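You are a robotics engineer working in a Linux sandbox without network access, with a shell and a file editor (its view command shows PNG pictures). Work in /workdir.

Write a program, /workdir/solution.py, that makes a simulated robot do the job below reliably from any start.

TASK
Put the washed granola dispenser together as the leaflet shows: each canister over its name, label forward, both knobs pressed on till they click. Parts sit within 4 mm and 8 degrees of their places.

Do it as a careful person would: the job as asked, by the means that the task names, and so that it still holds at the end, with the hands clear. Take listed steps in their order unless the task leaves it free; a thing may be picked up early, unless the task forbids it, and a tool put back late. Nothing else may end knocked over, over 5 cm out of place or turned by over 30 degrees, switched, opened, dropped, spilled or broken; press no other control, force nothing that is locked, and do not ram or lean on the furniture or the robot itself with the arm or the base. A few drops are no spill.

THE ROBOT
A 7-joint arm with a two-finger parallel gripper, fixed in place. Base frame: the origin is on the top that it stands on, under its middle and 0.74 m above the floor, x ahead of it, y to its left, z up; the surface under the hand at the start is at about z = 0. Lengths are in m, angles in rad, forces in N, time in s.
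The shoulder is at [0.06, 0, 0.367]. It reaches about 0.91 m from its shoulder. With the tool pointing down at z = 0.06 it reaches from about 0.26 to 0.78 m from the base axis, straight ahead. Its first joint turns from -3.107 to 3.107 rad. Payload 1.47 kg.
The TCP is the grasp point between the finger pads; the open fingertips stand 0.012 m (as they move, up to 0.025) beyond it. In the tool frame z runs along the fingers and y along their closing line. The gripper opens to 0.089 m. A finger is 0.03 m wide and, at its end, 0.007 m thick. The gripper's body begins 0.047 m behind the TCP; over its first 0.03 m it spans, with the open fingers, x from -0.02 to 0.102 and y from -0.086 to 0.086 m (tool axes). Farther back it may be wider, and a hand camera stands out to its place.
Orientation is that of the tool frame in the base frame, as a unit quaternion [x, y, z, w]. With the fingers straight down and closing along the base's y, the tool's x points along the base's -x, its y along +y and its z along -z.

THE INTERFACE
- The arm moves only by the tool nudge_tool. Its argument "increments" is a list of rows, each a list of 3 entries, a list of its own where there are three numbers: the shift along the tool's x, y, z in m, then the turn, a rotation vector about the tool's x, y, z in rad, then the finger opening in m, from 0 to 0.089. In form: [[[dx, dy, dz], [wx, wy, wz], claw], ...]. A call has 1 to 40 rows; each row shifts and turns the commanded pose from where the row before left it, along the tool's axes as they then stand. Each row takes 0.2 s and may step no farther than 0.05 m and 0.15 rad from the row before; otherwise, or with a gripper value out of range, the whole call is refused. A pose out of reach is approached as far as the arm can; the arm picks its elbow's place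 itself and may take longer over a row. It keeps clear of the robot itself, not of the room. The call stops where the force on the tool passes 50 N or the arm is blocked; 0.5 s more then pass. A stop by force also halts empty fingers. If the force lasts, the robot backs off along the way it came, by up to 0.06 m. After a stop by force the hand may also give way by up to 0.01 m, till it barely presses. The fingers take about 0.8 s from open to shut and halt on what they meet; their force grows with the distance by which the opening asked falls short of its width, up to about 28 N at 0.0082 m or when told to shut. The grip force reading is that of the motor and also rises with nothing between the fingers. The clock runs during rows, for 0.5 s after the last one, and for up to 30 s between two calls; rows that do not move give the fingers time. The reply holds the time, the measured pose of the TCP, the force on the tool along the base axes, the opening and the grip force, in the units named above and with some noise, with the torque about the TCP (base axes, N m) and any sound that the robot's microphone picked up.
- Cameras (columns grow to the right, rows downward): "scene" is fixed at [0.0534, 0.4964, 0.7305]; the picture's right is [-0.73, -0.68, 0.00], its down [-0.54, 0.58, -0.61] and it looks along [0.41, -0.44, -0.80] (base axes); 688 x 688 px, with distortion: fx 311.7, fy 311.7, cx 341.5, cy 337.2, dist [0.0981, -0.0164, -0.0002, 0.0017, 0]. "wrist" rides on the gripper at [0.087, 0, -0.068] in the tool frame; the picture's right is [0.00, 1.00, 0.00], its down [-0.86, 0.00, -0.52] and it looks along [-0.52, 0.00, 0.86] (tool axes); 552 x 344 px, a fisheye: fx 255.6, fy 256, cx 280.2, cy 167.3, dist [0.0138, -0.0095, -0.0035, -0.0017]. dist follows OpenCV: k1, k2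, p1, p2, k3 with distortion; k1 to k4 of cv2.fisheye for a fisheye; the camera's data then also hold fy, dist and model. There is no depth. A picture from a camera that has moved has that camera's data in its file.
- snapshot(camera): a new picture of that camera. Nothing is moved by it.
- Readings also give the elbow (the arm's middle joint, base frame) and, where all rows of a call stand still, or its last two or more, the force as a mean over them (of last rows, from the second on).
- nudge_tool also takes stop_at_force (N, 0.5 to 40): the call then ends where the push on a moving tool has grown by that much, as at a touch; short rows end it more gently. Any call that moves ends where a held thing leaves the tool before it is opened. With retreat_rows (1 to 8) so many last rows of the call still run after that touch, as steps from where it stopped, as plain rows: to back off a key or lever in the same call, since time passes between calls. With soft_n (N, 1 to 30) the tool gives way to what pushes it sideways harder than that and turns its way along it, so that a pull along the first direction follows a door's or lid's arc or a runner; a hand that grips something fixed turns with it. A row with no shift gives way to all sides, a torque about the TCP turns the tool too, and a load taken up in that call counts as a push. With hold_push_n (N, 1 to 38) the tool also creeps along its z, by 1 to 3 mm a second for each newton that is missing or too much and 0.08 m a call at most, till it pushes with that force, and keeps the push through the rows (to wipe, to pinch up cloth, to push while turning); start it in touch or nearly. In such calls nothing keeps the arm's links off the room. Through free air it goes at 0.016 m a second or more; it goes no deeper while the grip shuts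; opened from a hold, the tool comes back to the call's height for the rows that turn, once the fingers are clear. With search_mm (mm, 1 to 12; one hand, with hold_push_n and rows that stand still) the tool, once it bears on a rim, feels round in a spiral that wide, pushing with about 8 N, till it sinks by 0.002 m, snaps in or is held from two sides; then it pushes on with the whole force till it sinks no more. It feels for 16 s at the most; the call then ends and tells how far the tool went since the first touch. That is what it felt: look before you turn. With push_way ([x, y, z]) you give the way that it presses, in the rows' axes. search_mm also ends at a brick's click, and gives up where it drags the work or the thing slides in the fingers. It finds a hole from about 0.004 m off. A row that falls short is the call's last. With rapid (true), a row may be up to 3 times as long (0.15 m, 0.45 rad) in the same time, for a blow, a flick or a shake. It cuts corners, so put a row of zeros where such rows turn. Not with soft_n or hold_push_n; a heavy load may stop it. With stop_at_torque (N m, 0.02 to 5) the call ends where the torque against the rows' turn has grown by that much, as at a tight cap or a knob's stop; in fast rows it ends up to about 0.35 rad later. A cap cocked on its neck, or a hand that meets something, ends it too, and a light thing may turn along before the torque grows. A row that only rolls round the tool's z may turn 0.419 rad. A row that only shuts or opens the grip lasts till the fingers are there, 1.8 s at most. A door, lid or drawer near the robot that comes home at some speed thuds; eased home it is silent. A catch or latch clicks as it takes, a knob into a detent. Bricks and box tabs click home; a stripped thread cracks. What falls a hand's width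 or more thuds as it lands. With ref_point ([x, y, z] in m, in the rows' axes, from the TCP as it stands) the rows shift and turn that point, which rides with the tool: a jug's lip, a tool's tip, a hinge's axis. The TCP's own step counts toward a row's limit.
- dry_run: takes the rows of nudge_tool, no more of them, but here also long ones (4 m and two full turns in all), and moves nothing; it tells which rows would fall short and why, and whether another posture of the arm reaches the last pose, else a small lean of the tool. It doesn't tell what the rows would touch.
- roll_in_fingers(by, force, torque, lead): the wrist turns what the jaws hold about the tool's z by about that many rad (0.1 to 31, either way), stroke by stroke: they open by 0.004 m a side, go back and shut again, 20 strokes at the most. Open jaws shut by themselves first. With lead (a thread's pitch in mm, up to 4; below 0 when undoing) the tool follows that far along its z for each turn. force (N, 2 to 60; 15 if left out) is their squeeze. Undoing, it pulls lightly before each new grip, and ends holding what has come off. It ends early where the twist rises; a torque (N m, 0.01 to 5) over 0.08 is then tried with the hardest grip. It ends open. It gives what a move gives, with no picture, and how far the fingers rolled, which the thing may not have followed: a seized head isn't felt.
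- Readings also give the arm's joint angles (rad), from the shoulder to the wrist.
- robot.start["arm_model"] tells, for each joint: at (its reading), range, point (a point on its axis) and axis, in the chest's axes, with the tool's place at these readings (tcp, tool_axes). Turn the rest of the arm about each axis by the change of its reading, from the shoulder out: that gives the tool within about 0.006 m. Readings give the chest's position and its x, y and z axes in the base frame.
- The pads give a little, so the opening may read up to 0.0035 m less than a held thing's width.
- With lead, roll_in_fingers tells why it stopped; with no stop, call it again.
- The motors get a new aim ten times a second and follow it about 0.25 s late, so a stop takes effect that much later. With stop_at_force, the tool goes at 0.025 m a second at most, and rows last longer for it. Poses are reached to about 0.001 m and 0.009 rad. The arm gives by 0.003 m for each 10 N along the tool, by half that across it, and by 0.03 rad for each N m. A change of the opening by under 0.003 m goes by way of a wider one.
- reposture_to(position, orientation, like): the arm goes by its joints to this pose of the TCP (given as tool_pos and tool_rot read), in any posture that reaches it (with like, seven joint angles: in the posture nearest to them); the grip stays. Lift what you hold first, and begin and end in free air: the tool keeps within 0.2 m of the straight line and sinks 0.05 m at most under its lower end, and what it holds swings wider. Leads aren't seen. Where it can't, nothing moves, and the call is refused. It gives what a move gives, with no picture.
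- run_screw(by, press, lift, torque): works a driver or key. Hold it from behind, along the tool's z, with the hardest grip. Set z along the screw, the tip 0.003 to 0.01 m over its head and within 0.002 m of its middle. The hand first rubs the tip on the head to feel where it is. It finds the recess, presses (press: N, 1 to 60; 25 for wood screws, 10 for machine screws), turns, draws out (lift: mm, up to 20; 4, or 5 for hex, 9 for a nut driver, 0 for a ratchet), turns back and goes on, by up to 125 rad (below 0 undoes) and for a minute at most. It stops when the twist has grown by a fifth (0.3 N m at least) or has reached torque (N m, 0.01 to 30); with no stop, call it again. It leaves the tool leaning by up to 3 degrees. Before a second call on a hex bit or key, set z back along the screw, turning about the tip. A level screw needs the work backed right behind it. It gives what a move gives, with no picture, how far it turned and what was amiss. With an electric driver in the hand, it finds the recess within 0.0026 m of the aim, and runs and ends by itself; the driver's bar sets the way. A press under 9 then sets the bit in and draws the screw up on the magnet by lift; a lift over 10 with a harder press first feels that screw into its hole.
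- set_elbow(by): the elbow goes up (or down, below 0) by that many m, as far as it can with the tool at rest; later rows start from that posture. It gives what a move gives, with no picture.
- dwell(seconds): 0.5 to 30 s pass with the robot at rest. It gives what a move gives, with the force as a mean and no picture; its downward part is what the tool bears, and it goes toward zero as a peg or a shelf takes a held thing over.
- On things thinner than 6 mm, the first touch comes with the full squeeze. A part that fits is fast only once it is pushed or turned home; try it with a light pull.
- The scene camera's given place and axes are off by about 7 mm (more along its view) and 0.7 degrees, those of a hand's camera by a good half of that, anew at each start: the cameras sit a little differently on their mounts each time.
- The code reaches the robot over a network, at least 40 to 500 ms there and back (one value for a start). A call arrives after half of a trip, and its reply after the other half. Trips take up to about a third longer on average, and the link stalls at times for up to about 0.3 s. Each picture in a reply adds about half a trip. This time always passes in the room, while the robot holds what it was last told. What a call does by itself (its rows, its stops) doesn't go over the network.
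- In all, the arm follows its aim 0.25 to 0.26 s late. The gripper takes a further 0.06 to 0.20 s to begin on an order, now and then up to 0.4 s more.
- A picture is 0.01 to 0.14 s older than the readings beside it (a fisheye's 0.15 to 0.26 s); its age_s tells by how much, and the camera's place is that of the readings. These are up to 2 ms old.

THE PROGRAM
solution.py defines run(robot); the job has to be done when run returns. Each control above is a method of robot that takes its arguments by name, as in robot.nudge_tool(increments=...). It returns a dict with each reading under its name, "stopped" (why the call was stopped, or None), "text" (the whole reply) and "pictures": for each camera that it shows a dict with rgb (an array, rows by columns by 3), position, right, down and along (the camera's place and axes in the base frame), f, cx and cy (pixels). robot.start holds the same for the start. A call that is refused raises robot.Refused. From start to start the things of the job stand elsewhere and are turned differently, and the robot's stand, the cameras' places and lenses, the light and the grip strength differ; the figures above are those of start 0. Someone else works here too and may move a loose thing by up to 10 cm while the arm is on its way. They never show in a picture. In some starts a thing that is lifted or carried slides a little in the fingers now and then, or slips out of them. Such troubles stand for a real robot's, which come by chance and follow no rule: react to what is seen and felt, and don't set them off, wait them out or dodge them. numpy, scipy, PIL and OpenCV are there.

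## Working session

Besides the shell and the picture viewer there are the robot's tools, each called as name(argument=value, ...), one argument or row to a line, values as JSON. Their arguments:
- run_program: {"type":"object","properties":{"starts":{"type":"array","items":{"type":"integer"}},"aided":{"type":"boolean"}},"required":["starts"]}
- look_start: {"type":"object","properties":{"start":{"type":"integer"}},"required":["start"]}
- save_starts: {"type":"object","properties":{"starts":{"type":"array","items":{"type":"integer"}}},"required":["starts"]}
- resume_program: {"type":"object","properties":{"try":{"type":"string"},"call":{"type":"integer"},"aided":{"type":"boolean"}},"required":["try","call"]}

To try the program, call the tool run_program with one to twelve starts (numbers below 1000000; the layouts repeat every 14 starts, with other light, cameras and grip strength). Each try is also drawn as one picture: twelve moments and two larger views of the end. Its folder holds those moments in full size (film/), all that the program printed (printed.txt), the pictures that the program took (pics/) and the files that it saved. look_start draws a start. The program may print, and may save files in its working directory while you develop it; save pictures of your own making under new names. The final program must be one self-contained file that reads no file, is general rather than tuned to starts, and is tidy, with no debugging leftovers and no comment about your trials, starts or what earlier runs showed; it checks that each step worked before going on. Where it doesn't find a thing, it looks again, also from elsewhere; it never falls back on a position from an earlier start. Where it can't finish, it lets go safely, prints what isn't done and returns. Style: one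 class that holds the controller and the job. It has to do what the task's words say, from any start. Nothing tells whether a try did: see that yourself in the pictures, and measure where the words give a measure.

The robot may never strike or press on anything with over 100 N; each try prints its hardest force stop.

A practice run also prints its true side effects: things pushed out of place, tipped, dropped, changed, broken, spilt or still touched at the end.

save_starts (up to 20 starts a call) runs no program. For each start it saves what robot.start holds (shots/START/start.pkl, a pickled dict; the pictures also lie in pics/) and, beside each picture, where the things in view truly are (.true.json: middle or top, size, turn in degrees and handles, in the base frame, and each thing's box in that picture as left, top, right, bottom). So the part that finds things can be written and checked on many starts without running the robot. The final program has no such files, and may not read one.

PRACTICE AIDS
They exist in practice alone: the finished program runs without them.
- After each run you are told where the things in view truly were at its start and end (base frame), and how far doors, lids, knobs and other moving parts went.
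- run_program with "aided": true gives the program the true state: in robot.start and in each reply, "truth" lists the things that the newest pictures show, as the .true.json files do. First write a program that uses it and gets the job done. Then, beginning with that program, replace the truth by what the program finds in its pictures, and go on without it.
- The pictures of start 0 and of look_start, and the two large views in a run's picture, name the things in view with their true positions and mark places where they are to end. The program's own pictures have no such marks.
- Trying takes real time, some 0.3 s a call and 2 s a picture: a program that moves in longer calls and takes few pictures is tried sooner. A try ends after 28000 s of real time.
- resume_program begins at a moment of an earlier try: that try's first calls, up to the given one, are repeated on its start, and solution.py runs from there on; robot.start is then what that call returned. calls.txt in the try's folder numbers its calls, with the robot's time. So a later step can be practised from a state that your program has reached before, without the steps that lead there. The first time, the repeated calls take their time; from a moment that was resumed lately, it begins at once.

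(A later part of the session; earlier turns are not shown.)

```bash
cd /workdir; cat src/a_geometry.py
```

```text
"""Assembles the granola dispenser: spouts, housings, wheels, knobs, canisters, lids."""
import re
from collections import Counter
from functools import cache
from itertools import product
from types import SimpleNamespace

import cv2
import numpy as np
from scipy.ndimage import gaussian_filter1d
from scipy.optimize import least_squares
from scipy.sparse.csgraph import dijkstra
from scipy.spatial import ConvexHull
from scipy.spatial.transform import Rotation

MM = 0.001
X, Y, Z = np.eye(3)


# ---------------------------------------------------------------- poses (4 x 4 matrices)

def pose(position=(0, 0, 0), turn=(0, 0, 0)):
    """A pose from a position and a rotation vector."""
    matrix = np.eye(4)
    matrix[:3, :3] = Rotation.from_rotvec(np.array(turn, float)).as_matrix()
    matrix[:3, 3] = position
    return matrix


def pose_from_axes(position, x, y, z):
    matrix = np.eye(4)
    matrix[:3] = np.column_stack([x, y, z, position])
    return matrix


def shifted(matrix, shift):
    """The pose (or poses) moved along the base axes."""
    moved = np.array(matrix)
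    moved[..., :3, 3] += shift
    return moved


def inverse(matrix):
    return np.linalg.inv(matrix)


def transform(matrix, points):
    return np.asarray(points) @ matrix[:3, :3].T + matrix[:3, 3]


def transform_each(matrices, points):
    """The same points at each of many poses."""
    return points @ matrices[:, :3, :3].transpose(0, 2, 1) + matrices[:, None, :3, 3]


def turn_of(matrix):
    return Rotation.from_matrix(matrix[..., :3, :3]).as_rotvec()


def yaw_of(matrix):
    return np.arctan2(matrix[1, 0], matrix[0, 0])


def gap_between(first, second):
    """Distance and angle between two poses."""
    change = inverse(first) @ second
    return np.linalg.norm(change[:3, 3]), np.linalg.norm(turn_of(change))


def unit(vectors):
    vectors = np.asarray(vectors, float)
    return vectors / (np.linalg.norm(vectors, axis=-1, keepdims=True) + 1e-12)


def wrapped(angles):
    return (angles + np.pi) % (2 * np.pi) - np.pi


def generators_of(twists):
    """Twists (shift, turn) as 4 x 4 matrices."""
    generators = np.zeros(np.shape(twists)[:-1] + (4, 4))
    generators[..., :3, 3] = twists[..., :3]
    generators[..., :3, :3] = np.cross(np.eye(3), twists[..., None, 3:])
    return generators


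def spins(count):
    return [pose(turn=Z * 2 * np.pi * k / count) for k in range(count)]


def boxes(*limits):
    """Boxes given as (x0, x1, y0, y1, z0, z1) in mm, as low and high corners in m."""
    spans = np.sort(np.array(limits, float).reshape(-1, 3, 2), axis=2)
    return spans.transpose(0, 2, 1) * MM


def box_points(solids, spacing):
    """Points on the faces of boxes."""
    points = []
    for low, high in solids:
        ticks = [np.linspace(a, b, int(np.ceil((b - a) / spacing)) + 1) for a, b in zip(low, high)]
        grid = np.array(list(product(*ticks)))
        points.append(grid[(np.isclose(grid, low) | np.isclose(grid, high)).any(axis=1)])
    return np.concatenate(points)


def distance_to_boxes(points, place, solids):
    """Signed distance from points to the nearest of some boxes that stand at a pose."""
    x, y, z = np.moveaxis((points - place[:3, 3]) @ place[:3, :3], -1, 0)
    nearest = np.full(points.shape[:-1], np.inf)
    for low, high in solids:
        out = [np.abs(along - (a + b) / 2) - (b - a) / 2 for along, a, b in zip((x, y, z), low, high)]
        inside = np.minimum(np.maximum(np.maximum(out[0], out[1]), out[2]), 0)
        nearest = np.minimum(nearest, np.sqrt(sum(np.maximum(side, 0) ** 2 for side in out)) + inside)
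    return nearest


# ---------------------------------------------------------------- the robot's shape

FULL_OPENING = 0.089
PEDESTAL = boxes((-141, 141, -132, 216, 62, 101), (-115, 115, -75, 155, 0, 62), (-160, -60, 120, 220, 0, 1200))
BASE_COLUMN_RADIUS = 0.07


def fingertip_reach(opening):
    """How far the fingertips stand beyond the TCP."""
    return np.interp(opening, [0.02, 0.036, 0.058, 0.07, 0.089], [0.025, 0.0245, 0.0216, 0.0188, 0.0123])


def finger_boxes(opening):
    half, tip = opening / 2 / MM, fingertip_reach(opening) / MM
    return boxes(*[limits for s in (-1, 1) for limits in (
        (-15, 15, s * half, s * (half + 7), tip - 10, tip),
        (-15, 15, s * half, s * (half + 11.5), tip - 45, tip - 10))])


def palm_boxes(opening):
    """The gripper behind its fingers: linkages, body, the box on its back and the camera."""
    half, tip = opening / 2 / MM, fingertip_reach(opening) / MM
    knuckle = np.interp(half, [0, 12, 29, 45], [52, 63, 75, 86])
    return boxes(*[limits for s in (-1, 1) for limits in (
        (-14, 14, s * max(half - 8, 0), s * (half + 24), tip - 62, tip - 45),
        (-9, 9, s * 20, s * knuckle, -85, tip - 60))],
        (-25, 25, -51, 51, -90, -46), (-35, 35, -48, 48, -150, -90), (-58, -30, -18, 18, -120, -78),
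        (72, 106, -15, 15, -100, -62), (35, 75, -8, 8, -128, -90))


@cache
def hand_points(opening):
    """Points that cover the palm, and points that cover the fingers."""
    return box_points(palm_boxes(opening), 0.025), box_points(finger_boxes(opening), 0.015)


# ---------------------------------------------------------------- the parts
# A part's origin is the middle of its foot as it lies on the table, its front is -y.
# A wheel's origin is the middle of its vanes, and its long shaft end points to the front.

CUP_X, CUP_Y, CUP_RIM = 0.072, -0.0018, 0.135
TABLE_HALF_X, TABLE_HALF_Y = 0.65, 0.348
STEPS = ("spout", "housing", "wheel", "knob", "canister", "lid")

HULLS = {
    "pedestal": PEDESTAL,
    "stand": boxes((-145, 145, -74, 74, 0, 14), (-106, -38, -36, 32, 86, 135), (38, 106, -36, 32, 86, 135),
                   (-88, -56, 29, 45, 120, 160), (56, 88, 29, 45, 120, 160),
                   (-100, 100, 32, 53, 104, 123), (-18, 18, 35, 67, 0, 123)),
    "leaflet": boxes((-210, 210, 0, 193, 0, 70), (-210, 210, 35, 180, 70, 140),
                     (-210, 210, 72, 168, 140, 205), (-210, 210, 107, 156, 205, 268)),
    "spout": boxes((-29, 29, -29, 29, 20, 38), (-21, 21, -21, 21, 0, 20)),
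    "housing": boxes((-29, 29, -29, 29, 0, 50)),
    "wheel": boxes((-22, 22, -24, 24, -19.5, 19.5), (-4, 4, -50, 30, -4, 4)),
    "knob": boxes((-17, 17, -17, 17, 0, 21)),
    "canister": boxes((-52, 52, -52, 52, 30, 135), (-36, 36, -36, 36, 0, 30)),
    "lid": boxes((-52, 52, -52, 52, 0, 12), (-12, 12, -12, 12, 12, 31)),
}
SYMMETRY = {"table": 2, "stand": 1, "leaflet": 1,
            "spout": 4, "housing": 2, "wheel": 1, "knob": 24, "canister": 1, "lid": 4}

HULL_POINTS = {kind: box_points(hull, 0.015) for kind, hull in HULLS.items() if kind != "pedestal"}
HULL_CORNERS = {kind: box_points(hull, 2) for kind, hull in HULLS.items()}
OPEN_ROOM = 0.03

# Where each part ends, from the middle of its cup, and the part whose place it follows.
SEATS = {
    "spout": pose((0, 0, 0.0867)),
    "housing": pose((0, 0, 0.125)),
    "wheel": pose((0, 0.0002, 0.15)),
    "knob": pose((0, -0.035, 0.15), X * np.pi / 2),
    "canister": pose((0, 0, 0.164)),
    "lid": pose((0, 0, 0.292)),
}
SUPPORTS = {"wheel": "housing", "knob": "housing", "canister": "housing", "lid": "canister"}
# How far from its seat a part is measured in the fingers, and from where it feels its way in.
HOVER = {"spout": 0.055, "housing": 0.06, "wheel": 0.075, "knob": 0.055, "canister": 0.06, "lid": 0.05}
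ENTRY = {"spout": 0.006, "housing": 0.016, "wheel": 0.05, "knob": 0.021, "canister": 0.016, "lid": 0.013}
# How far short of its seat a part is already guided by it.
LAST_BIT = {"spout": 0.002, "housing": 0.004, "wheel": 0.006, "canister": 0.004, "lid": 0.003}
# The table in front of the stand, which the hand sweeps when it brings a knob.
KNOB_ROOM = boxes((-170, 170, -330, 0, -10, 10))
# How much wider than a part the fingers are when they come to it, and when they leave it on the stand.
SLACK, RELEASE = 0.024, 0.013
# How far to the side a part is tried, in turn, when it meets the rim of its seat.
PROBES = (0.0, 0.0012, -0.0012)


def nearest_twin(kind, place, like):
    """Of the poses that a part's symmetry makes the same, the one most like another pose."""
    return min((place @ spin for spin in spins(SYMMETRY[kind])), key=lambda twin: gap_between(twin, like)[1])


def misfit(kind, place, seat):
    """Distance and angle between a part and its seat; wheels and knobs may stand at any turn."""
    distance, angle = gap_between(nearest_twin(kind, place, seat), seat)
    axis = {"wheel": 1, "knob": 2}.get(kind)
    return distance, angle if axis is None else np.arccos(np.clip(place[:3, axis] @ seat[:3, axis], -1, 1))


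def is_seated(thing, seat):
    distance, angle = misfit(thing.kind, thing.pose, seat)
    return distance < 0.0036 and angle < 0.1


def room_between(first, second):
    """The gap between two things; below 0 if they overlap."""
    return min(distance_to_boxes(transform(a.pose, HULL_POINTS[a.kind]), b.pose, HULLS[b.kind]).min()
               for a, b in ((first, second), (second, first)))


def without(things, *gone):
    return [thing for thing in things if not any(thing is other for other in gone)]


# ---------------------------------------------------------------- grasps

APPROACHES = np.radians(np.arange(-176, 180, 8))
PAD_SHIFTS, PAD_DEPTHS = np.arange(-30, 31, 2) * MM, np.arange(-12, 41) * MM
CAMERA_IN_TOOL = np.array([0.087, 0, -0.068])


def patch(*rectangles):
    """Points that fill rectangles (x0, x1, z0, z1) in mm, in the plane y = 0."""
    return box_points(boxes(*[(x0, x1, 0, 0, z0, z1) for x0, x1, z0, z1 in rectangles]), 0.002)


def inside_pad(distance, enough):
    """The worth of a point at a distance from the pad's edge: the farther in, the safer the hold."""
    return np.interp(distance, [0, 0.001, enough], [0, 0.35, 1])


def grip_site(kind, heading, centre, width, faces, barred=(), floors=(), cost=0.0, roll=0.0):
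    """A place where the fingers can pinch a part, with the worth of each approach, shift and depth.

    Its frame lies at `centre` in the part's, turned by `heading`; the fingers close along its y on
    `faces` and keep out of `barred`. On the stand they stay over `floors` (normal, height). A part
    that is gripped with a `roll` about the frame's x is fitted with that roll undone. In mm and degrees."""
    level = pose(np.array(centre) * MM, Z * np.radians(heading))
    frame = level @ pose(turn=X * np.radians(roll))
    unroll = level @ inverse(frame)
    face, bars = (patch(*spans) - Z * centre[2] * MM if spans else np.zeros((0, 3)) for spans in (faces, barred))
    outline = transform(inverse(frame), box_points(HULLS[kind], 0.006))
    weight = np.exp(-0.5 * (np.linalg.norm(face, axis=1) / 0.016) ** 2)
    z = np.column_stack([np.sin(APPROACHES), 0 * APPROACHES, -np.cos(APPROACHES)])
    x, worth = np.cross(Y, z), []
    for across, along in zip(x, z):
        aside, behind = zip(*[(np.abs(points @ across - PAD_SHIFTS[:, None]), PAD_DEPTHS[:, None] - points @ along)
                              for points in (face, bars, outline)])
        cover = inside_pad(0.015 - aside[0], 0.01) * weight @ inside_pad(behind[0], 0.018).T
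        blocked = (1.0 * (aside[1] < 0.0165) @ (behind[1] > -0.0015).T
                   + 1.0 * (aside[2] < 0.018) @ (behind[2] > 0.036).T + (behind[2] > 0.058).any(axis=1))
        worth.append(cover * (blocked == 0))
    worth = np.array(worth) * (1 - 5 * np.abs(PAD_SHIFTS)[:, None] - 4 * np.maximum(PAD_DEPTHS - 0.018, 0))
    return SimpleNamespace(frame=frame, width=width * MM, x=x, z=z, worth=worth / worth.max(), cost=cost,
                           unroll=unroll, on_rim=len(barred) > 1,
                           floors=[np.array([*normal, -height * MM]) @ unroll for normal, height in floors])


def between(inner, outer, low, high):
    """Two rectangles, one on each side of the middle."""
    return [(-outer, -inner, low, high), (inner, outer, low, high)]


NOT_FOR_FITTING = [(Z, 1000)]
GRIP_SITES = {
    "spout": [grip_site("spout", 0, (0, 0, 33), 58, [(-26, 26, 28.5, 38.4)], floors=[(Z, 23)]),
              grip_site("spout", 0, (0, 26.6, 33), 4.5, [(-24, 24, 28.5, 38.4)],
                        between(23, 31, 20, 38.4) + [(-31, 31, 20, 25)], [(Z, 23)], cost=2.5)],
    "housing": [grip_site("housing", 90, (0, 0, 33), 58, [(-29, 29, 0, 50)], floors=[(Z, 17)]),
                grip_site("housing", 0, (0, 0, 33), 58, between(8, 29, 0, 50), floors=[(Z, 37)], cost=0.5),
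                grip_site("housing", 90, (27.5, 0, 40), 3, [(-26, 26, 0, 50)], between(25, 31, 0, 50), [(Z, 17)], cost=1),
                grip_site("housing", 0, (0, 27.5, 40), 3, between(7, 26, 0, 50), between(25, 31, 0, 50), [(Z, 37)], cost=1.5)],
    "wheel": [grip_site("wheel", 90, (0, -33, 0), 8, [(-16, 7, 0, 0)], [(8, 58, -22, 22)], [(-Y, 32), (Z, -18)],
                        cost=abs(roll) / 40, roll=roll) for roll in (0, -18, 18, -34, 34, -50, 50)]
    + [grip_site("wheel", 90, (0, 0, 0), 44, [(-22, 22, 0, 0)], floors=NOT_FOR_FITTING, cost=0.5),
       grip_site("wheel", 0, (0, 0, 13), 48, between(5, 11, 9, 19), [(-4, 4, -4, 4)], NOT_FOR_FITTING, cost=1)],
    "knob": [grip_site("knob", 0, (0, 0, 10), 35, [(0, 0, 2, 18)], floors=[(Z, 2)])],
    "canister": [grip_site("canister", 90 * k, (x, y, 118), 3, [(-42, 42, 70, 135)], between(44, 54, 60, 135))
                 for k, (x, y) in enumerate(((0, 51), (51, 0), (0, -51), (-51, 0)))]
    + [grip_site("canister", 90 * k, (0, 0, 6), 64, [(-31, 31, 0, 12)], [(-52, 52, 19, 70)], NOT_FOR_FITTING)
       for k in (0, 1)],
    "lid": [grip_site("lid", heading, (0, 0, 21), 23.5, [(0, 0, 12, 29)], [(-75, 75, 0, 12.5)])
            for heading in (0, 22.5, 45, 67.5)],
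}


def level_under(place, height=0.0):
    """The plane just over a level surface, in the frame of a part at a pose."""
    return place[2] - (0, 0, 0, height + 0.002)


def grasps_at(site, floors):
    """The best grasp (the tool's pose in the part's frame, cost) for each approach that stays over some planes."""
    worth = site.worth
    for floor in floors:
        normal, offset = (floor @ site.frame)[:3], (floor @ site.frame)[3]
        across, along = (site.x @ normal)[:, None, None], (site.z @ normal)[:, None, None]
        lowest = (offset + across * PAD_SHIFTS[:, None] + along * PAD_DEPTHS - 0.015 * np.abs(across)
                  - 0.045 * np.maximum(along, 0) - abs(normal[1]) * (site.width + SLACK + 0.014) / 2)
        worth = np.where((lowest > -1e-4) & (along < 0.45), worth, 0)
    found = []
    for x, z, values in zip(site.x, site.z, worth):
        shift, depth = np.unravel_index(values.argmax(), values.shape)
        tcp = x * PAD_SHIFTS[shift] + z * (PAD_DEPTHS[depth] - fingertip_reach(site.width))
        for flip in (1, -1) if values.max() > 0.04 else ():
            found.append((site.frame @ pose_from_axes(tcp, flip * x, flip * Y, z),
                          site.cost + 3 * (1 - values.max()) ** 2))
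    return found


def way_out(tools, rise, way, length):
    """For each tool pose, a path that rises a little, goes along a way and, if that is long, up."""
    paths = np.repeat(tools[:, None], 5, axis=1)
    paths[:, 1:, :3, 3] += 0.006 * rise[..., None, :] + length * way[..., None, :] * np.array([[0], [0.5], [1], [1]])
    paths[:, 4, 2, 3] += 2 * max(length - 0.04, 0)
    return paths


def fitting_cost(kind, grasp):
    """How ill a grasp suits the fitting: the hand should stand upright and the camera see the part."""
    lean = np.arccos(np.clip(-grasp[2, 2], -1, 1))
    overhead = unit(transform(grasp, CAMERA_IN_TOOL) - Z * HULLS[kind][..., 2].max() / 2)[2]
    if kind == "knob":
        return 2 * (1 - overhead)
    if kind == "wheel":
        return 2 * (lean - 0.15) ** 2 + (8 if grasp[1, 0] < 0 else 0)
    return 1.5 * lean ** 2 + 4 * max(0.5 - overhead, 0)


# ---------------------------------------------------------------- the arm's kinematics

def arm_from(start):
    model = start["arm_model"]
    chest = pose_from_axes(start["chest position"], *start["chest axes"])
    points, axes = transform(chest, model["point"]), unit(np.array(model["axis"]) @ chest[:3, :3].T)
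    return SimpleNamespace(
        at=np.array(model["at"]), limits=np.array(model["range"]), points=points, axes=axes,
        screws=generators_of(np.hstack([np.cross(points, axes), axes])),
        tool=chest @ pose_from_axes(model["tcp"], *model["tool_axes"]))


def forward(arm, joints):
    """Tool poses, joint points and joint axes for rows of joint angles."""
    angles = (np.atleast_2d(joints) - arm.at)[..., None, None]
    chain = np.eye(4) + np.sin(angles) * arm.screws + (1 - np.cos(angles)) * (arm.screws @ arm.screws)
    for k in range(1, 7):
        chain[:, k] = chain[:, k - 1] @ chain[:, k]
    points, axes = ((chain[..., :3, :3] @ vectors[..., None])[..., 0] for vectors in (arm.points, arm.axes))
    return chain[:, 6] @ arm.tool, points + chain[..., :3, 3], axes


def solve_joints(arm, targets, seeds=None, rounds=30):
    """Joint angles for tool poses, with the elbow on top, and whether each pose is reached."""
    if seeds is None:
        wrist = targets[:, :3, 3] - 0.25 * targets[:, :3, 2] - arm.points[0]
        seeds = np.tile([0, 0.2, 0, 1.7, 0, 1.2, 0], (len(targets), 1))
        seeds[:, 0] = np.arctan2(wrist[:, 1], wrist[:, 0])
        rest = inverse(forward(arm, seeds)[0]) @ targets
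        seeds[:, 6] = np.arctan2(rest[:, 1, 0] - rest[:, 0, 1], rest[:, 0, 0] + rest[:, 1, 1])
    joints = np.array(seeds, float)
    for _ in range(rounds):
        tools, points, axes = forward(arm, joints)
        turn = targets[:, :3, :3] @ tools[:, :3, :3].transpose(0, 2, 1)
        axis = turn[:, [2, 0, 1], [1, 2, 0]] - turn[:, [1, 2, 0], [2, 0, 1]]
        angle = np.arctan2(np.linalg.norm(axis, axis=1), turn.trace(axis1=1, axis2=2) - 1)
        error = np.hstack([targets[:, :3, 3] - tools[:, :3, 3], 0.3 * angle[:, None] * unit(axis)])
        if np.abs(error).max() < 1e-4:
            break
        jacobian = np.concatenate([np.cross(axes, tools[:, None, :3, 3] - points), 0.3 * axes], axis=2)
        jacobian[:, 2] = 0
        normal = jacobian.transpose(0, 2, 1) @ jacobian + 1e-4 * np.eye(6)
        step = (jacobian @ np.linalg.solve(normal, error[..., None]))[..., 0]
        joints += step * np.minimum(1, 0.3 / (np.abs(step).max(axis=1, keepdims=True) + 1e-9))
        joints[:, 3] = np.maximum(joints[:, 3], 0.45)
    joints[:, 6] = wrapped(joints[:, 6])
    return joints, (np.linalg.norm(error, axis=1) < 0.001) & (joint_room(arm, joints).min(axis=1) > 0.07)


def joint_room(arm, joints):
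    return np.minimum(joints - arm.limits[:, 0], arm.limits[:, 1] - joints)


def posture_cost(arm, joints):
    """High near joint limits, with the arm stretched or with the wrist straight."""
    room = joint_room(arm, joints)
    return (4 * (np.maximum(0.5 - room, 0) ** 2).sum(axis=1) + 4 * np.maximum(0.9 - joints[:, 3], 0) ** 2
            + 3 * np.maximum(0.5 - np.abs(joints[:, 5]), 0) ** 2 + 0.1 * joints[:, 4] ** 2)


def arm_spheres(arm, joints):
    """Centres and radii of spheres that cover the arm from the elbow to the flange."""
    tools, points, axes = forward(arm, joints)
    elbow, wrist = points[:, 3], points[:, 5]
    hinge, forearm, bend = axes[:, 3], axes[:, 4], axes[:, 5]
    spheres = [(elbow + side * hinge, 0.062) for side in (-0.09, -0.02, 0.04)]
    spheres += [(wrist - back * forearm + side * hinge, radius)
                for back, side, radius in ((0.3, -0.075, 0.065), (0.25, -0.045, 0.06), (0.2, -0.015, 0.055))]
    spheres += [(wrist - back * forearm + side * bend, radius) for back, side, radius in (
        (0.15, 0, 0.05), (0.1, -0.008, 0.048), (0.05, -0.018, 0.048), (0, -0.022, 0.048), (0, 0.032, 0.05))]
    spheres += [(tools[:, :3, 3] - back * tools[:, :3, 2], 0.047) for back in (0.265, 0.22, 0.17)]
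    centres, radii = zip(*spheres)
    return np.stack(centres, 1), np.array(radii)
```

```bash
cd /workdir; sed -n 1,470p src/c_job.py
```

```text
# ---------------------------------------------------------------- the controller and the job

class Assembler:
    """Finds the stand and the parts, and fits the parts in the leaflet's order.

    A step that goes wrong raises RuntimeError; the job then takes stock and tries again."""

    def __init__(self, robot):
        self.robot = robot
        self.reading = robot.start
        self.arm = arm_from(robot.start)
        self.opening = FULL_OPENING
        self.mount = inverse(self.tool) @ camera_pose(robot.start["pictures"]["wrist"])
        self.mount_error = np.eye(4)
        self.random = np.random.default_rng(0)
        self.unexplored_height = HULLS["leaflet"][..., 2].max()
        self.table = self.stand = self.held = None
        self.things = []
        self.fitted = {}
        self.red_side = None
        self.clicked = False
        self.lost_at = []
        self.mirages = []
        self.vain_searches = 0
        self.tried_grasps = []
        self.unchecked = []

    # ---- moving

    @property
    def tool(self):
        return pose(self.reading["tool_pos"], Rotation.from_quat(self.reading["tool_rot"]).as_rotvec())

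    @property
    def joints(self):
        return np.array(self.reading["joint angles"])

    def heed(self, reading):
        """Keeps a reply, and checks that a held part is still there. False if the call was stopped."""
        self.reading = reading
        self.clicked |= bool(re.search(r"heard:.*(snap|click)", reading["text"]))
        if self.held and "left the tool" in str(reading["stopped"]):
            self.reading = self.robot.nudge_tool(increments=[[[0, 0, 0], [0, 0, 0], 0]] * 3)
        if self.held and self.reading["opening"] < 0.4 * self.held.site.width:
            lost, self.held = self.held, None
            self.forget(lost, self.tool)
            raise RuntimeError(f"the {lost.kind} slipped out of the fingers")
        return not reading["stopped"]

    def send(self, rows, **options):
        return all(self.heed(self.robot.nudge_tool(increments=rows[first:first + 40], **options))
                   for first in range(0, len(rows), 40))

    def move(self, target, step=0.02, touch=None, share=1.0):
        """Goes straight to a pose, or a share of the way; with `touch` (N) it ends at a contact. False if stopped."""
        start = self.tool
        shift, turn = share * (target - start)[:3, 3], share * turn_of(inverse(start) @ target)
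        count = int(max(np.linalg.norm(shift) / step, np.linalg.norm(turn) / min(0.12, 8 * step))) + 1
        rows = []
        for k in range(count):
            axes = (start @ pose(turn=turn * k / count))[:3, :3]
            rows.append([(shift @ axes / count).tolist(), (turn / count).tolist(), self.opening])
        return self.send(rows, **({"stop_at_force": touch} if touch else {}))

    def feel_way(self, target, step=0.004):
        """Goes to a pose where things are close; False if something is in the way."""
        return self.move(target, step, touch=4) or self.move(target, 0.001, touch=4)

    def settle(self, target):
        """Takes out the error left after a move, in shares, since part of it is only the arm's wobble."""
        for share in (0.6, 0.35):
            self.move(target, 0.004, share=share)

    def grip(self, opening):
        self.opening = float(np.clip(opening, 0, FULL_OPENING))
        self.send([[[0, 0, 0], [0, 0, 0], self.opening]] * 3)

    def travel(self, route, target):
        """Goes through postures to a pose: by the joints in the open, and feeling its way where things are close."""
        if route is None:
            raise RuntimeError("there is no clear way")
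        legs = list(zip(route, route[1:]))
        while legs:
            path = np.linspace(*legs.pop(0), 9)
            tools, room = self.room_along(path)
            places, tight = tools[:, :3, 3], room.min() < 0.012
            if (np.linalg.norm(places[4] - (places[0] + places[8]) / 2) > (0.002 if tight else 0.035)
                    or tight and np.linalg.norm(places[8] - places[0]) > 0.05):
                legs = [(path[0], path[4]), (path[4], path[8])] + legs
                continue
            tool = tools[-1] if legs else target
            try:
                arrived = self.feel_way(tool) if tight else self.heed(self.robot.reposture_to(
                    position=tool[:3, 3].tolist(), like=path[-1].tolist(),
                    orientation=Rotation.from_matrix(tool[:3, :3]).as_quat().tolist()))
            except self.robot.Refused:
                arrived = all(self.move(step) for step in (*tools[2:-1:2], tool))
            if not arrived or gap_between(self.tool, tool)[0] > 0.015:
                raise RuntimeError("the arm was stopped on its way")

    # ---- planning

    def nearness(self, points, reach, spared=(), absent=()):
        """For rows of points, how far each point is from the nearest thing, if that is within `reach`.

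        With any things `spared`, these and the table may be touched; those `absent` are not there."""
        x, y, z = np.ascontiguousarray(points.transpose(2, 0, 1))
        column = np.hypot(x - self.arm.points[0, 0], y - self.arm.points[0, 1]) - BASE_COLUMN_RADIUS
        distance = np.minimum(np.maximum(column, np.abs(z - 0.27) - 0.17), z - self.unexplored_height + 0.02 * bool(spared))
        if self.table:
            distance = np.minimum(distance, TABLE_HALF_Y - (points - self.table.pose[:3, 3]) @ self.table.pose[:3, 1])
        low, high = (np.array([end(along, axis=1) for along in (x, y, z)]).T for end in (np.min, np.max))
        for thing in without(self.obstacles(), *spared, *absent):
            corners = transform(thing.pose, HULL_CORNERS[thing.kind])
            near = ((low < corners.max(axis=0) + reach) & (high > corners.min(axis=0) - reach)).all(axis=1)
            if near.any():
                distance[near] = np.minimum(distance[near], distance_to_boxes(points[near], thing.pose, HULLS[thing.kind]))
        return distance

    def clearance(self, joints, tools, opening, load=None, load_margin=0.003, spare_fingers=(), spare_load=(), absent=()):
        """For each posture, the room beyond the least allowed around the arm, the hand and a load.

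        `load` is (kind, pose or poses in the tool's frame). The fingers and the load may touch what they spare."""
        centres, radii = arm_spheres(self.arm, joints)
        palm, fingers = (transform_each(tools, points) for points in hand_points(round(opening, 3)))
        bodies = [(centres, radii + 0.008, ()), (palm, 0.006, ()), (fingers, 0.001, spare_fingers)]
        if load:
            bodies.append((transform_each(tools @ load[1], HULL_POINTS[load[0]]), load_margin, spare_load))
        rooms = [(self.nearness(points, np.max(margin) + OPEN_ROOM, spared, absent) - margin).min(axis=1)
                 for points, margin, spared in bodies]
        return np.minimum(np.min(rooms, axis=0), OPEN_ROOM)

    def room_along(self, joints):
        """The tool's poses at some postures, and the room around the robot and what it holds."""
        tools, load = forward(self.arm, joints)[0], self.held and (self.held.kind, self.held.in_hand)
        return tools, self.clearance(joints, tools, max(self.opening, self.reading["opening"]), load)

    def climb_out(self, posture):
        """Postures that lead step by step from a tight place up into the open."""
        steps = [posture]
        for size in np.geomspace(0.03, 0.12, 12):
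            tries = steps[-1] + size * self.random.normal(size=(80, 7)) * (0.5, 0.5, 0, 0.7, 1, 1, 1)
            tools, room = self.room_along(tries)
            merit = room + 0.4 * tools[:, 2, 3] - 0.003 * posture_cost(self.arm, tries)
            steps.append(tries[(merit - (joint_room(self.arm, tries).min(axis=1) < 0.07)).argmax()])
        return steps[1:]

    def route_to(self, goal):
        """Postures that lead to the posture `goal`: a short way with room to spare, or None."""
        def penalty(first, second):
            path = np.linspace(first, second, int(np.abs(second - first).max() / 0.04) + 3)
            for postures in (path[3::6], path)[len(path) < 12:]:
                tools, room = self.room_along(postures)
                from_ends = np.linalg.norm(tools[:, None, :3, 3] - ends[:, :3, 3], axis=2)
                wanted = np.minimum((end_room - 0.004 + 0.2 * from_ends).min(axis=1), OPEN_ROOM)
                if (room < np.minimum(wanted - 0.1 * from_ends.min(axis=1), 0.008)).any():
                    return np.inf
            overhang = -self.table_margin((tools @ self.held.in_hand)[:, :3, 3]).min() if self.held else -1
            return 150 * max((wanted - room).max(), 0) + 20 * max(overhang + 0.03, 0)

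        pair = np.array([self.joints, goal])
        ends, end_room = self.room_along(pair)
        if penalty(*pair) < 0.2:
            return list(pair)
        steps = [Z * 0.04, Z * 0.1, Z * 0.2, Z * 0.3]
        lifted = [shifted(end, step) for end in ends for step in (*steps, -0.06 * end[:3, 2], -0.12 * end[:3, 2])]
        lifted, reached = solve_joints(self.arm, np.array(lifted), np.repeat(pair, len(lifted) // 2, axis=0))
        high = [(turn, shoulder, 0, elbow, 0, elbow - shoulder, roll) for turn in np.linspace(*pair[:, 0], 3)
                for roll in pair[:, 6] for shoulder, elbow in ((-0.5, 1.9), (-0.1, 1.5))]
        shares = np.clip(self.random.uniform(-0.3, 1.3, (400, 1)), 0, 1)
        scatter = self.random.normal(size=(400, 7)) * (0.3, 0.35, 0, 0.3, 0.3, 0.4, 0.2) - (0, 0.35, 0, 0.1, 0, 0, 0)
        nodes = np.vstack([lifted[reached], high, pair[0] + shares * (pair[1] - pair[0]) + scatter])
        tools, room = self.room_along(nodes)
        usable = ((room > 0.015) & (joint_room(self.arm, nodes).min(axis=1) > 0.1) & (nodes[:, 3] > 0.4)
                  & (nodes[:, 3] < max(*pair[:, 3], 2.3)) & (tools[:, 2, 2] < ends[:, 2, 2].max() + 0.3))
        nodes = np.vstack([pair, *[self.climb_out(end) for end in pair[end_room < 0.02]], nodes[usable][:120]])
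        lengths = 0.4 + np.linalg.norm((nodes[:, None] - nodes) * (1, 1.5, 1, 1, 0.5, 0.5, 0.2), axis=2)
        checked, failures = np.zeros(lengths.shape, bool), np.zeros(len(nodes))
        for _ in range(1500):
            before, order = dijkstra(lengths, indices=1, return_predecessors=True)[1], [0]
            if before[0] < 0:
                break
            while order[-1] != 1:
                order.append(before[order[-1]])
            open_legs = [(a, b) for a, b in zip(order, order[1:]) if not checked[a, b]]
            if not open_legs:
                return list(nodes[order])
            a, b = max(open_legs, key=lambda leg: failures[list(leg)].sum())
            lengths[a, b] = lengths[b, a] = lengths[a, b] + penalty(nodes[a], nodes[b])
            checked[a, b] = checked[b, a] = True
            failures[[a, b]] += np.isinf(lengths[a, b])
        return None

    def rate_paths(self, paths, opening, load=None, **spared):
        """Costs of short tool paths (candidates x points x 4 x 4) and the postures at their ends.

        Each begins at the work and leads away from it; the load counts from its second point on."""
        joints, good = solve_joints(self.arm, paths[:, 0])
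        cost, room = np.zeros(len(paths)), np.full(len(paths), np.inf)
        for k in range(paths.shape[1]):
            if k and good.any():
                onward, reached = solve_joints(self.arm, paths[good, k], joints[good], rounds=10)
                reached &= np.abs(onward - joints[good]).max(axis=1) < 0.7
                joints[good] = onward
                good[good] = reached
            if not good.any():
                break
            carried = (load[0], np.broadcast_to(load[1], (len(paths), 4, 4))[good]) if load and k else None
            cost = np.maximum(cost, posture_cost(self.arm, joints))
            room[good] = np.minimum(room[good], self.clearance(joints[good], paths[good, k], opening, carried, **spared))
            good &= room > 0
        return np.where(good, cost + 1.5 * np.clip(1 - room / 0.012, 0, 1) ** 2, np.inf), joints

    def plan_look(self, point, distance, slants, avoid):
        """The easiest pose and posture in which the hand camera faces a point, away from other viewpoints."""
        cameras, cost = [], []
        for slant in slants:
            for bearing, roll in product(spins(8 if slant else 1), spins(8)):
                turn = bearing @ pose(turn=X * (np.pi + slant)) @ roll
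                cameras.append(shifted(turn, point - distance * turn[:3, 2]))
                cost.append(3 * abs(slant - slants[0]))
        cameras = np.array(cameras)
        tools = cameras @ inverse(self.mount)
        rated, joints = self.rate_paths(tools[:, None], self.opening)
        cost = (cost + rated + 0.25 * np.abs(joints - self.joints).sum(axis=1) + 2 * (1 + tools[:, 2, 2])
                + 3 * (self.clearance(joints, tools, self.opening) < OPEN_ROOM) + 3 * np.maximum(np.abs(joints[:, 0]) - 1.4, 0))
        for view in avoid:
            apart = np.linalg.norm(cameras[:, :3, 3] - view.camera[:3, 3], axis=1)
            cost += 8 * np.maximum(1 - apart / (0.6 * distance), 0)
        for thing in self.obstacles() if avoid else ():
            cost += 6 * hidden(cameras[:, :3, 3], point, thing.pose, box_solids(HULLS[thing.kind]))
        best = cost.argmin()
        return SimpleNamespace(cost=cost[best], tool=tools[best], joints=joints[best])

    def rate_table_work(self, thing, tools, in_hand, site):
        """For tool poses that take a part or set it down: the cost and the best ways out, empty and loaded."""
        closing, back = tools[:, :3, 1], -tools[:, :3, 2]
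        up = unit(Z - closing * closing[:, 2:])
        level = unit(back - up * (back * up).sum(axis=1, keepdims=True))
        outward = unit((tools[:, :3, 3] - self.arm.points[0]) * (1, 1, 0))
        spared = dict(spare_fingers=[thing], spare_load=[thing], absent=[thing] if thing is self.held else [])
        if thing is not self.held:
            spared["spare_load"] += [self.stand, *self.fitted.values()] if self.on_stand(thing) else []
            room = self.nearness(transform_each(thing.pose[None], HULL_POINTS[thing.kind]), OPEN_ROOM, spared["spare_load"])
            spared["load_margin"] = min(room.min() - 0.004, 0.003)
        opening, in_hand = min(site.width + SLACK, FULL_OPENING), np.broadcast_to(in_hand, tools.shape)
        plans = [SimpleNamespace(cost=cost) for cost in self.rate_paths(tools[:, None], opening, **spared)[0]]
        for name, rise, ways in (("empty", up, [up, back] if site.on_rim else [up, back, level]),
                                 ("loaded", Z, [Z, back, level, outward])):
            best = [SimpleNamespace(cost=np.inf, joints=self.joints) for _ in tools]
            for length, (way, extra) in product((0.06, 0.04), zip(ways, (0, 0.05, 0.6, 0.6))):
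                extra += length < 0.06
                live = np.flatnonzero([np.isfinite(plan.cost) and found.cost > plan.cost + extra + 0.4
                                       for plan, found in zip(plans, best)])
                if len(live):
                    load = (thing.kind, in_hand[live]) if name == "loaded" else None
                    paths = way_out(tools, rise, way, length)[live]
                    costs, postures = self.rate_paths(paths, site.width if load else opening, load, **spared)
                    for k, cost, path, joints in zip(live, costs + extra, paths, postures):
                        if cost < best[k].cost:
                            best[k] = SimpleNamespace(cost=cost, path=path, joints=joints)
            for plan, found in zip(plans, best):
                plan.cost = max(plan.cost, found.cost)
                setattr(plan, name, found)
        return plans

    def plan_grasp(self, thing, floors_at, grasp_cost, onward_cost):
        """The cheapest way to take a part, counting what is to be done with it; None if there is none."""
        best, height = SimpleNamespace(cost=np.inf), self.level_at(thing)
        for site in GRIP_SITES[thing.kind]:
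            options = [(cost + grasp_cost(site.unroll @ grasp), place @ grasp, inverse(grasp))
                       for place in thing.pose @ np.array(spins(SYMMETRY[thing.kind]))
                       for grasp, cost in grasps_at(site, [*floors_at(site), level_under(place, height)])]
            options, onward = sorted(options, key=lambda option: option[0]), {}
            while options and options[0][0] < best.cost:
                (costs, tools, in_hands), options = map(np.array, zip(*options[:60])), options[60:]
                plans = self.rate_table_work(thing, tools, in_hands, site)
                for plan, cost, tool, in_hand in zip(plans, costs, tools, in_hands):
                    plan.cost += cost + sum(np.abs((tool - tried) * (1, 1, 1, 20)).max() < 0.3 for tried in self.tried_grasps)
                    plan.site, plan.in_hand = site, in_hand
                for plan in sorted(plans, key=lambda plan: plan.cost):
                    if plan.cost < best.cost:
                        key = plan.in_hand.tobytes()
                        if key not in onward:
                            onward[key] = onward_cost(plan.in_hand, site)
                        plan.cost += onward[key]
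                        best = min(best, plan, key=lambda plan: plan.cost)
        return best if np.isfinite(best.cost) else None

    def plan_fit(self, kind, side, in_hand, site, absent=()):
        """The best way to bring a held part to its seat: its cost, the symmetry used, the hover pose."""
        seat, turns = self.seat(kind, side), np.array(spins(SYMMETRY[kind])) @ site.unroll
        tools = seat @ turns @ inverse(in_hand)
        first = self.release_height(kind, tools[0], site.width) + 0.002
        paths = np.stack([shifted(tools, seat[:3, 2] * (first + d)) for d in (0, 0.03, HOVER[kind])], axis=1)
        stack = [self.stand] + [part for (_, at), part in self.fitted.items() if at == side]
        inside = [self.fitted["housing", side]] if kind == "wheel" else []
        cost, joints = self.rate_paths(paths, site.width + RELEASE, (kind, in_hand),
                                       spare_fingers=inside, spare_load=stack, absent=absent)
        if kind == "knob":
            cost += 2 * np.abs(tools[:, 2, 1]) + (1 + tools[:, 2, 2])
        best = cost.argmin()
        return SimpleNamespace(cost=cost[best], spin=turns[best], hover=paths[best, -1], joints=joints[best])

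    def plan_take_and_fit(self, thing, side):
        return self.plan_grasp(thing, lambda site: site.floors, lambda grasp: fitting_cost(thing.kind, grasp),
                               lambda in_hand, site: self.plan_fit(thing.kind, side, in_hand, site, [thing]).cost)

    def free_spots(self, thing):
        """A few places on the table, with their costs, where a part has room and is easy to take again."""
        cells = table_grid(self.table.pose, TABLE_HALF_X, TABLE_HALF_Y, 0.02)
        size = np.linalg.norm(HULL_POINTS[thing.kind][:, :2], axis=1).max()
        room = np.minimum(self.table_margin(cells), distance_to_boxes(cells + Z * 0.07, np.eye(4), PEDESTAL)) - 0.03
        for other in without(self.things, thing):
            tall = any(transform(part.pose, HULL_CORNERS[part.kind])[:, 2].max() > 0.07 for part in (thing, other))
            room = np.minimum(room, distance_to_boxes(cells + Z * 0.03, other.pose, HULLS[other.kind]) - 0.03 * tall)
        if thing.kind == "canister" and any(kind == "knob" for kind, _ in self.open_places()):
            room = np.minimum(room, distance_to_boxes(cells, self.stand.pose, KNOB_ROOM))
        radius = np.linalg.norm(cells, axis=1)
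        cost = (3 * np.clip(1 - (room - size) / 0.06, 0, 2) ** 2 + 15 * np.maximum(np.abs(radius - 0.48) - 0.1, 0)
                + 2 * np.linalg.norm(cells - thing.pose[:3, 3], axis=1))
        cost[(room < 0.6 * size) | (np.linalg.norm((cells - thing.pose[:3, 3])[:, :2], axis=1) < 0.04 * thing.moves)] = np.inf
        spots = []
        while len(spots) < 5 and np.isfinite(cost.min()):
            spot = cells[cost.argmin()]
            free = not any(self.blocks(new_thing(thing.kind, pose(spot, Z * yaw)), *wanted)
                           for wanted in thing.hinders for yaw in (0, np.pi / 4))
            spots += [(spot, cost.min())] * free
            cost[np.linalg.norm(cells - spot, axis=1) < (0.07 if free else 0.03)] = np.inf
        return spots

    def plan_put(self, thing, rest, in_hand, site, spots):
        """The best way to set a held part down so that it lies like `rest`."""
        if not spots:
            return SimpleNamespace(cost=np.inf)
        places = np.array([shifted(spin @ rest, spot) for spot, _ in spots for spin in spins(12)])
        plans = self.rate_table_work(thing, places @ inverse(in_hand), in_hand, site)
        for plan, place, extra in zip(plans, places, np.repeat([extra for _, extra in spots], 12)):
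            plan.cost += extra + 0.1 * np.abs(plan.loaded.joints - self.joints).sum()
            plan.cost += 1 - place[:3, 1] @ self.stand.pose[:3, 1] if thing.kind == "wheel" else 0
            plan.cost += place[:2, 2] @ unit(place[:2, 3]) + np.linalg.norm(place[:2, 2])
            plan.place = place
        return min(plans, key=lambda plan: plan.cost)

    def plan_move(self, thing):
        """A way to take a part so that it can be set down in the open, as upright as can be."""
        spots = self.free_spots(thing)
        for rest in sorted(RESTS[thing.kind], key=lambda rest: -rest[2, 2]):
            if rest[2, 2] > min(thing.pose[2, 2] + (0.3 if thing.moves else -0.5), 0.99):
                plan = self.plan_grasp(thing, lambda site: [level_under(rest)], lambda grasp: 1 + (rest @ grasp)[2, 2],
                                       lambda in_hand, site: self.plan_put(thing, rest, in_hand, site, spots).cost)
                if plan:
                    return plan
        return None

    # ---- what is known

    def obstacles(self):
        return [new_thing("pedestal", np.eye(4))] + without(self.things, self.held)

    def loose(self):
        return [thing for thing in without(self.things, *self.fitted.values()) if thing.kind in STEPS]

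    def missing(self):
        return [kind for kind in STEPS if sum(thing.kind == kind for thing in self.things) < 2]

    def add(self, thing, views):
        if thing.kind == "canister":
            thing.redness = redness(views, transform(thing.pose, MODELS["canister"].colour[1] * MM), self.things)
        self.things.append(thing)

    def forget(self, thing, last_place):
        self.things = without(self.things, thing)
        self.lost_at.append(last_place[:3, 3] * (1, 1, 0))

    def unfit(self, thing):
        self.fitted = {place: part for place, part in self.fitted.items() if part is not thing}

    def table_margin(self, points):
        """How far inside the table's edge points lie."""
        return ((TABLE_HALF_X, TABLE_HALF_Y) - np.abs(transform(inverse(self.table.pose), points)[:, :2])).min(axis=1)

    def on_stand(self, thing):
        return transform(thing.pose, HULL_POINTS[thing.kind])[:, 2].min() > 0.07

    def level_at(self, thing):
        """The height of what the fingers would meet beside a part."""
        lowest = transform(thing.pose, MODELS[thing.kind].corners)[:, 2].min()
        return CUP_RIM if self.on_stand(thing) else max(lowest, 0.0)

    def seat(self, kind, side):
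        """Where a part is to end; its z points back along the way in."""
        support = self.fitted.get((SUPPORTS.get(kind), side))
        if support:
            return support.pose @ inverse(SEATS[support.kind]) @ SEATS[kind]
        return self.stand.pose @ pose((side * CUP_X, CUP_Y, 0)) @ SEATS[kind]

    @staticmethod
    def release_height(kind, tool, width):
        """How far over its seat a part is let go: the fingers on a spout or a wheel end at the cup's rim."""
        if kind not in ("spout", "wheel"):
            return 0.0
        return max(CUP_RIM + 0.001 - transform(tool, box_points(finger_boxes(width), 0.05))[:, 2].min(), 0.0)

    # ---- looking

    def look(self):
        self.heed(self.robot.dwell(seconds=0.5))
        picture = self.robot.snapshot(camera="wrist")["pictures"]["wrist"]
        return make_view(picture, self.tool, self.reading["opening"], self.mount_error)

    def look_at(self, point, distance, slants=(0, 0.3, 0.6), avoid=()):
        """A list with a new picture of a point, or an empty one if the camera can't get there."""
        plan = self.plan_look(point, distance, slants, avoid)
        route = self.route_to(plan.joints) if np.isfinite(plan.cost) else None
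        if route is None:
            return []
        self.travel(route, plan.tool)
        return [self.look()]

    def find_stand(self):
        """Looks all round from high up till the stand is seen, and gives the pictures."""
        cells = table_grid(np.eye(4), 0.85, 0.85, 0.008)
        cells = cells[np.abs(np.linalg.norm(cells, axis=1) - 0.55) < 0.3]
        place, views, guesses = self.tool[:3, 3], [], []
        self.move(shifted(self.tool, Z * max(0.36 - place[2], 0)))
        for swing in (0, -0.5, 0.5):
            bearing = np.arctan2(place[1], place[0]) + swing
            above = np.array([0.4 * np.cos(bearing), 0.4 * np.sin(bearing), 0.41])
            self.move(shifted(self.tool, above - self.tool[:3, 3]))
            for angle in np.array([3, 1, -1, -3]) * np.copysign(np.pi / 4, self.joints[6]):
                self.move(self.tool @ pose(turn=Z * (angle - self.joints[6])))
                views.append(self.look())
                guesses += find(views[-1:], "stand", cells, 0.008, [], tries=2)
            stand = max(guesses, key=lambda guess: guess.score * min(guess.seen, 1000), default=None)
            if stand and likeness(stand) > 0.7:
                self.mount_error = calibrate(views, stand, [])
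                self.stand = fit_on_table(views, "stand", stand.pose, 0.003, [])
                self.things = [self.stand]
                return views
        raise RuntimeError("the stand is nowhere to be seen")

    def find_furniture(self, views):
        """Finds the table, whose far edge meets the wall, and the leaflet on it."""
        yaws = (yaw_of(self.stand.pose) - 0.3, yaw_of(self.stand.pose) + 0.3)
        guess = find(views, "table", table_grid(self.stand.pose, 0.04, 0.2, 0.004), 0.006, self.things, yaws=yaws)[0]
        guesses = [new_thing("table", guess.pose @ pose(X * shift)) for shift in np.arange(-0.2, 0.21, 0.025)]
        for guess in guesses:
            refine(views, [guess], [on_table(guess.pose, 0.005, 0.005)], self.things, reaches=(4, 3, 2))
        self.table = max(guesses, key=likeness)
        cells = table_grid(self.table.pose, TABLE_HALF_X, TABLE_HALF_Y, 0.008)
        leaflets = find(views, "leaflet", cells, 0.008, [self.stand], yaws=yaws, tries=3)
        self.things = [self.stand] + [leaflet for leaflet in leaflets[:1] if likeness(leaflet) > 0.6]

    def sweep_table(self, again, seen):
        """Pictures that cover the table; with `again` from closer by and aslant, away from those `seen`."""
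        places = ([(x, y) for x in (-0.45, -0.15, 0.15, 0.45) for y in (-0.2, 0.15)] if again
                  else [(0, -0.19), (-0.3, -0.17), (-0.3, 0.07), (0, 0.09), (0.3, 0.07), (0.3, -0.17)])
        views = []
        jitter = self.random.uniform(-0.04, 0.04, (len(places), 2)) * (again or bool(self.lost_at))
        for point in self.lost_at + [transform(self.table.pose, (x, y, 0)) for x, y in places + jitter]:
            radius = np.linalg.norm(point)
            point = point * np.clip(radius, 0.2 if again else 0.33, 0.8 if again else 0.75) / radius
            views += self.look_at(point, 0.36, (0.6, 0.3, 0.9), seen + views) if again else self.look_at(point, 0.45)
        return views

    def free_cells(self, kind, cells, others):
        """Those of some points on the table or the stand's foot over which a part has room."""
```

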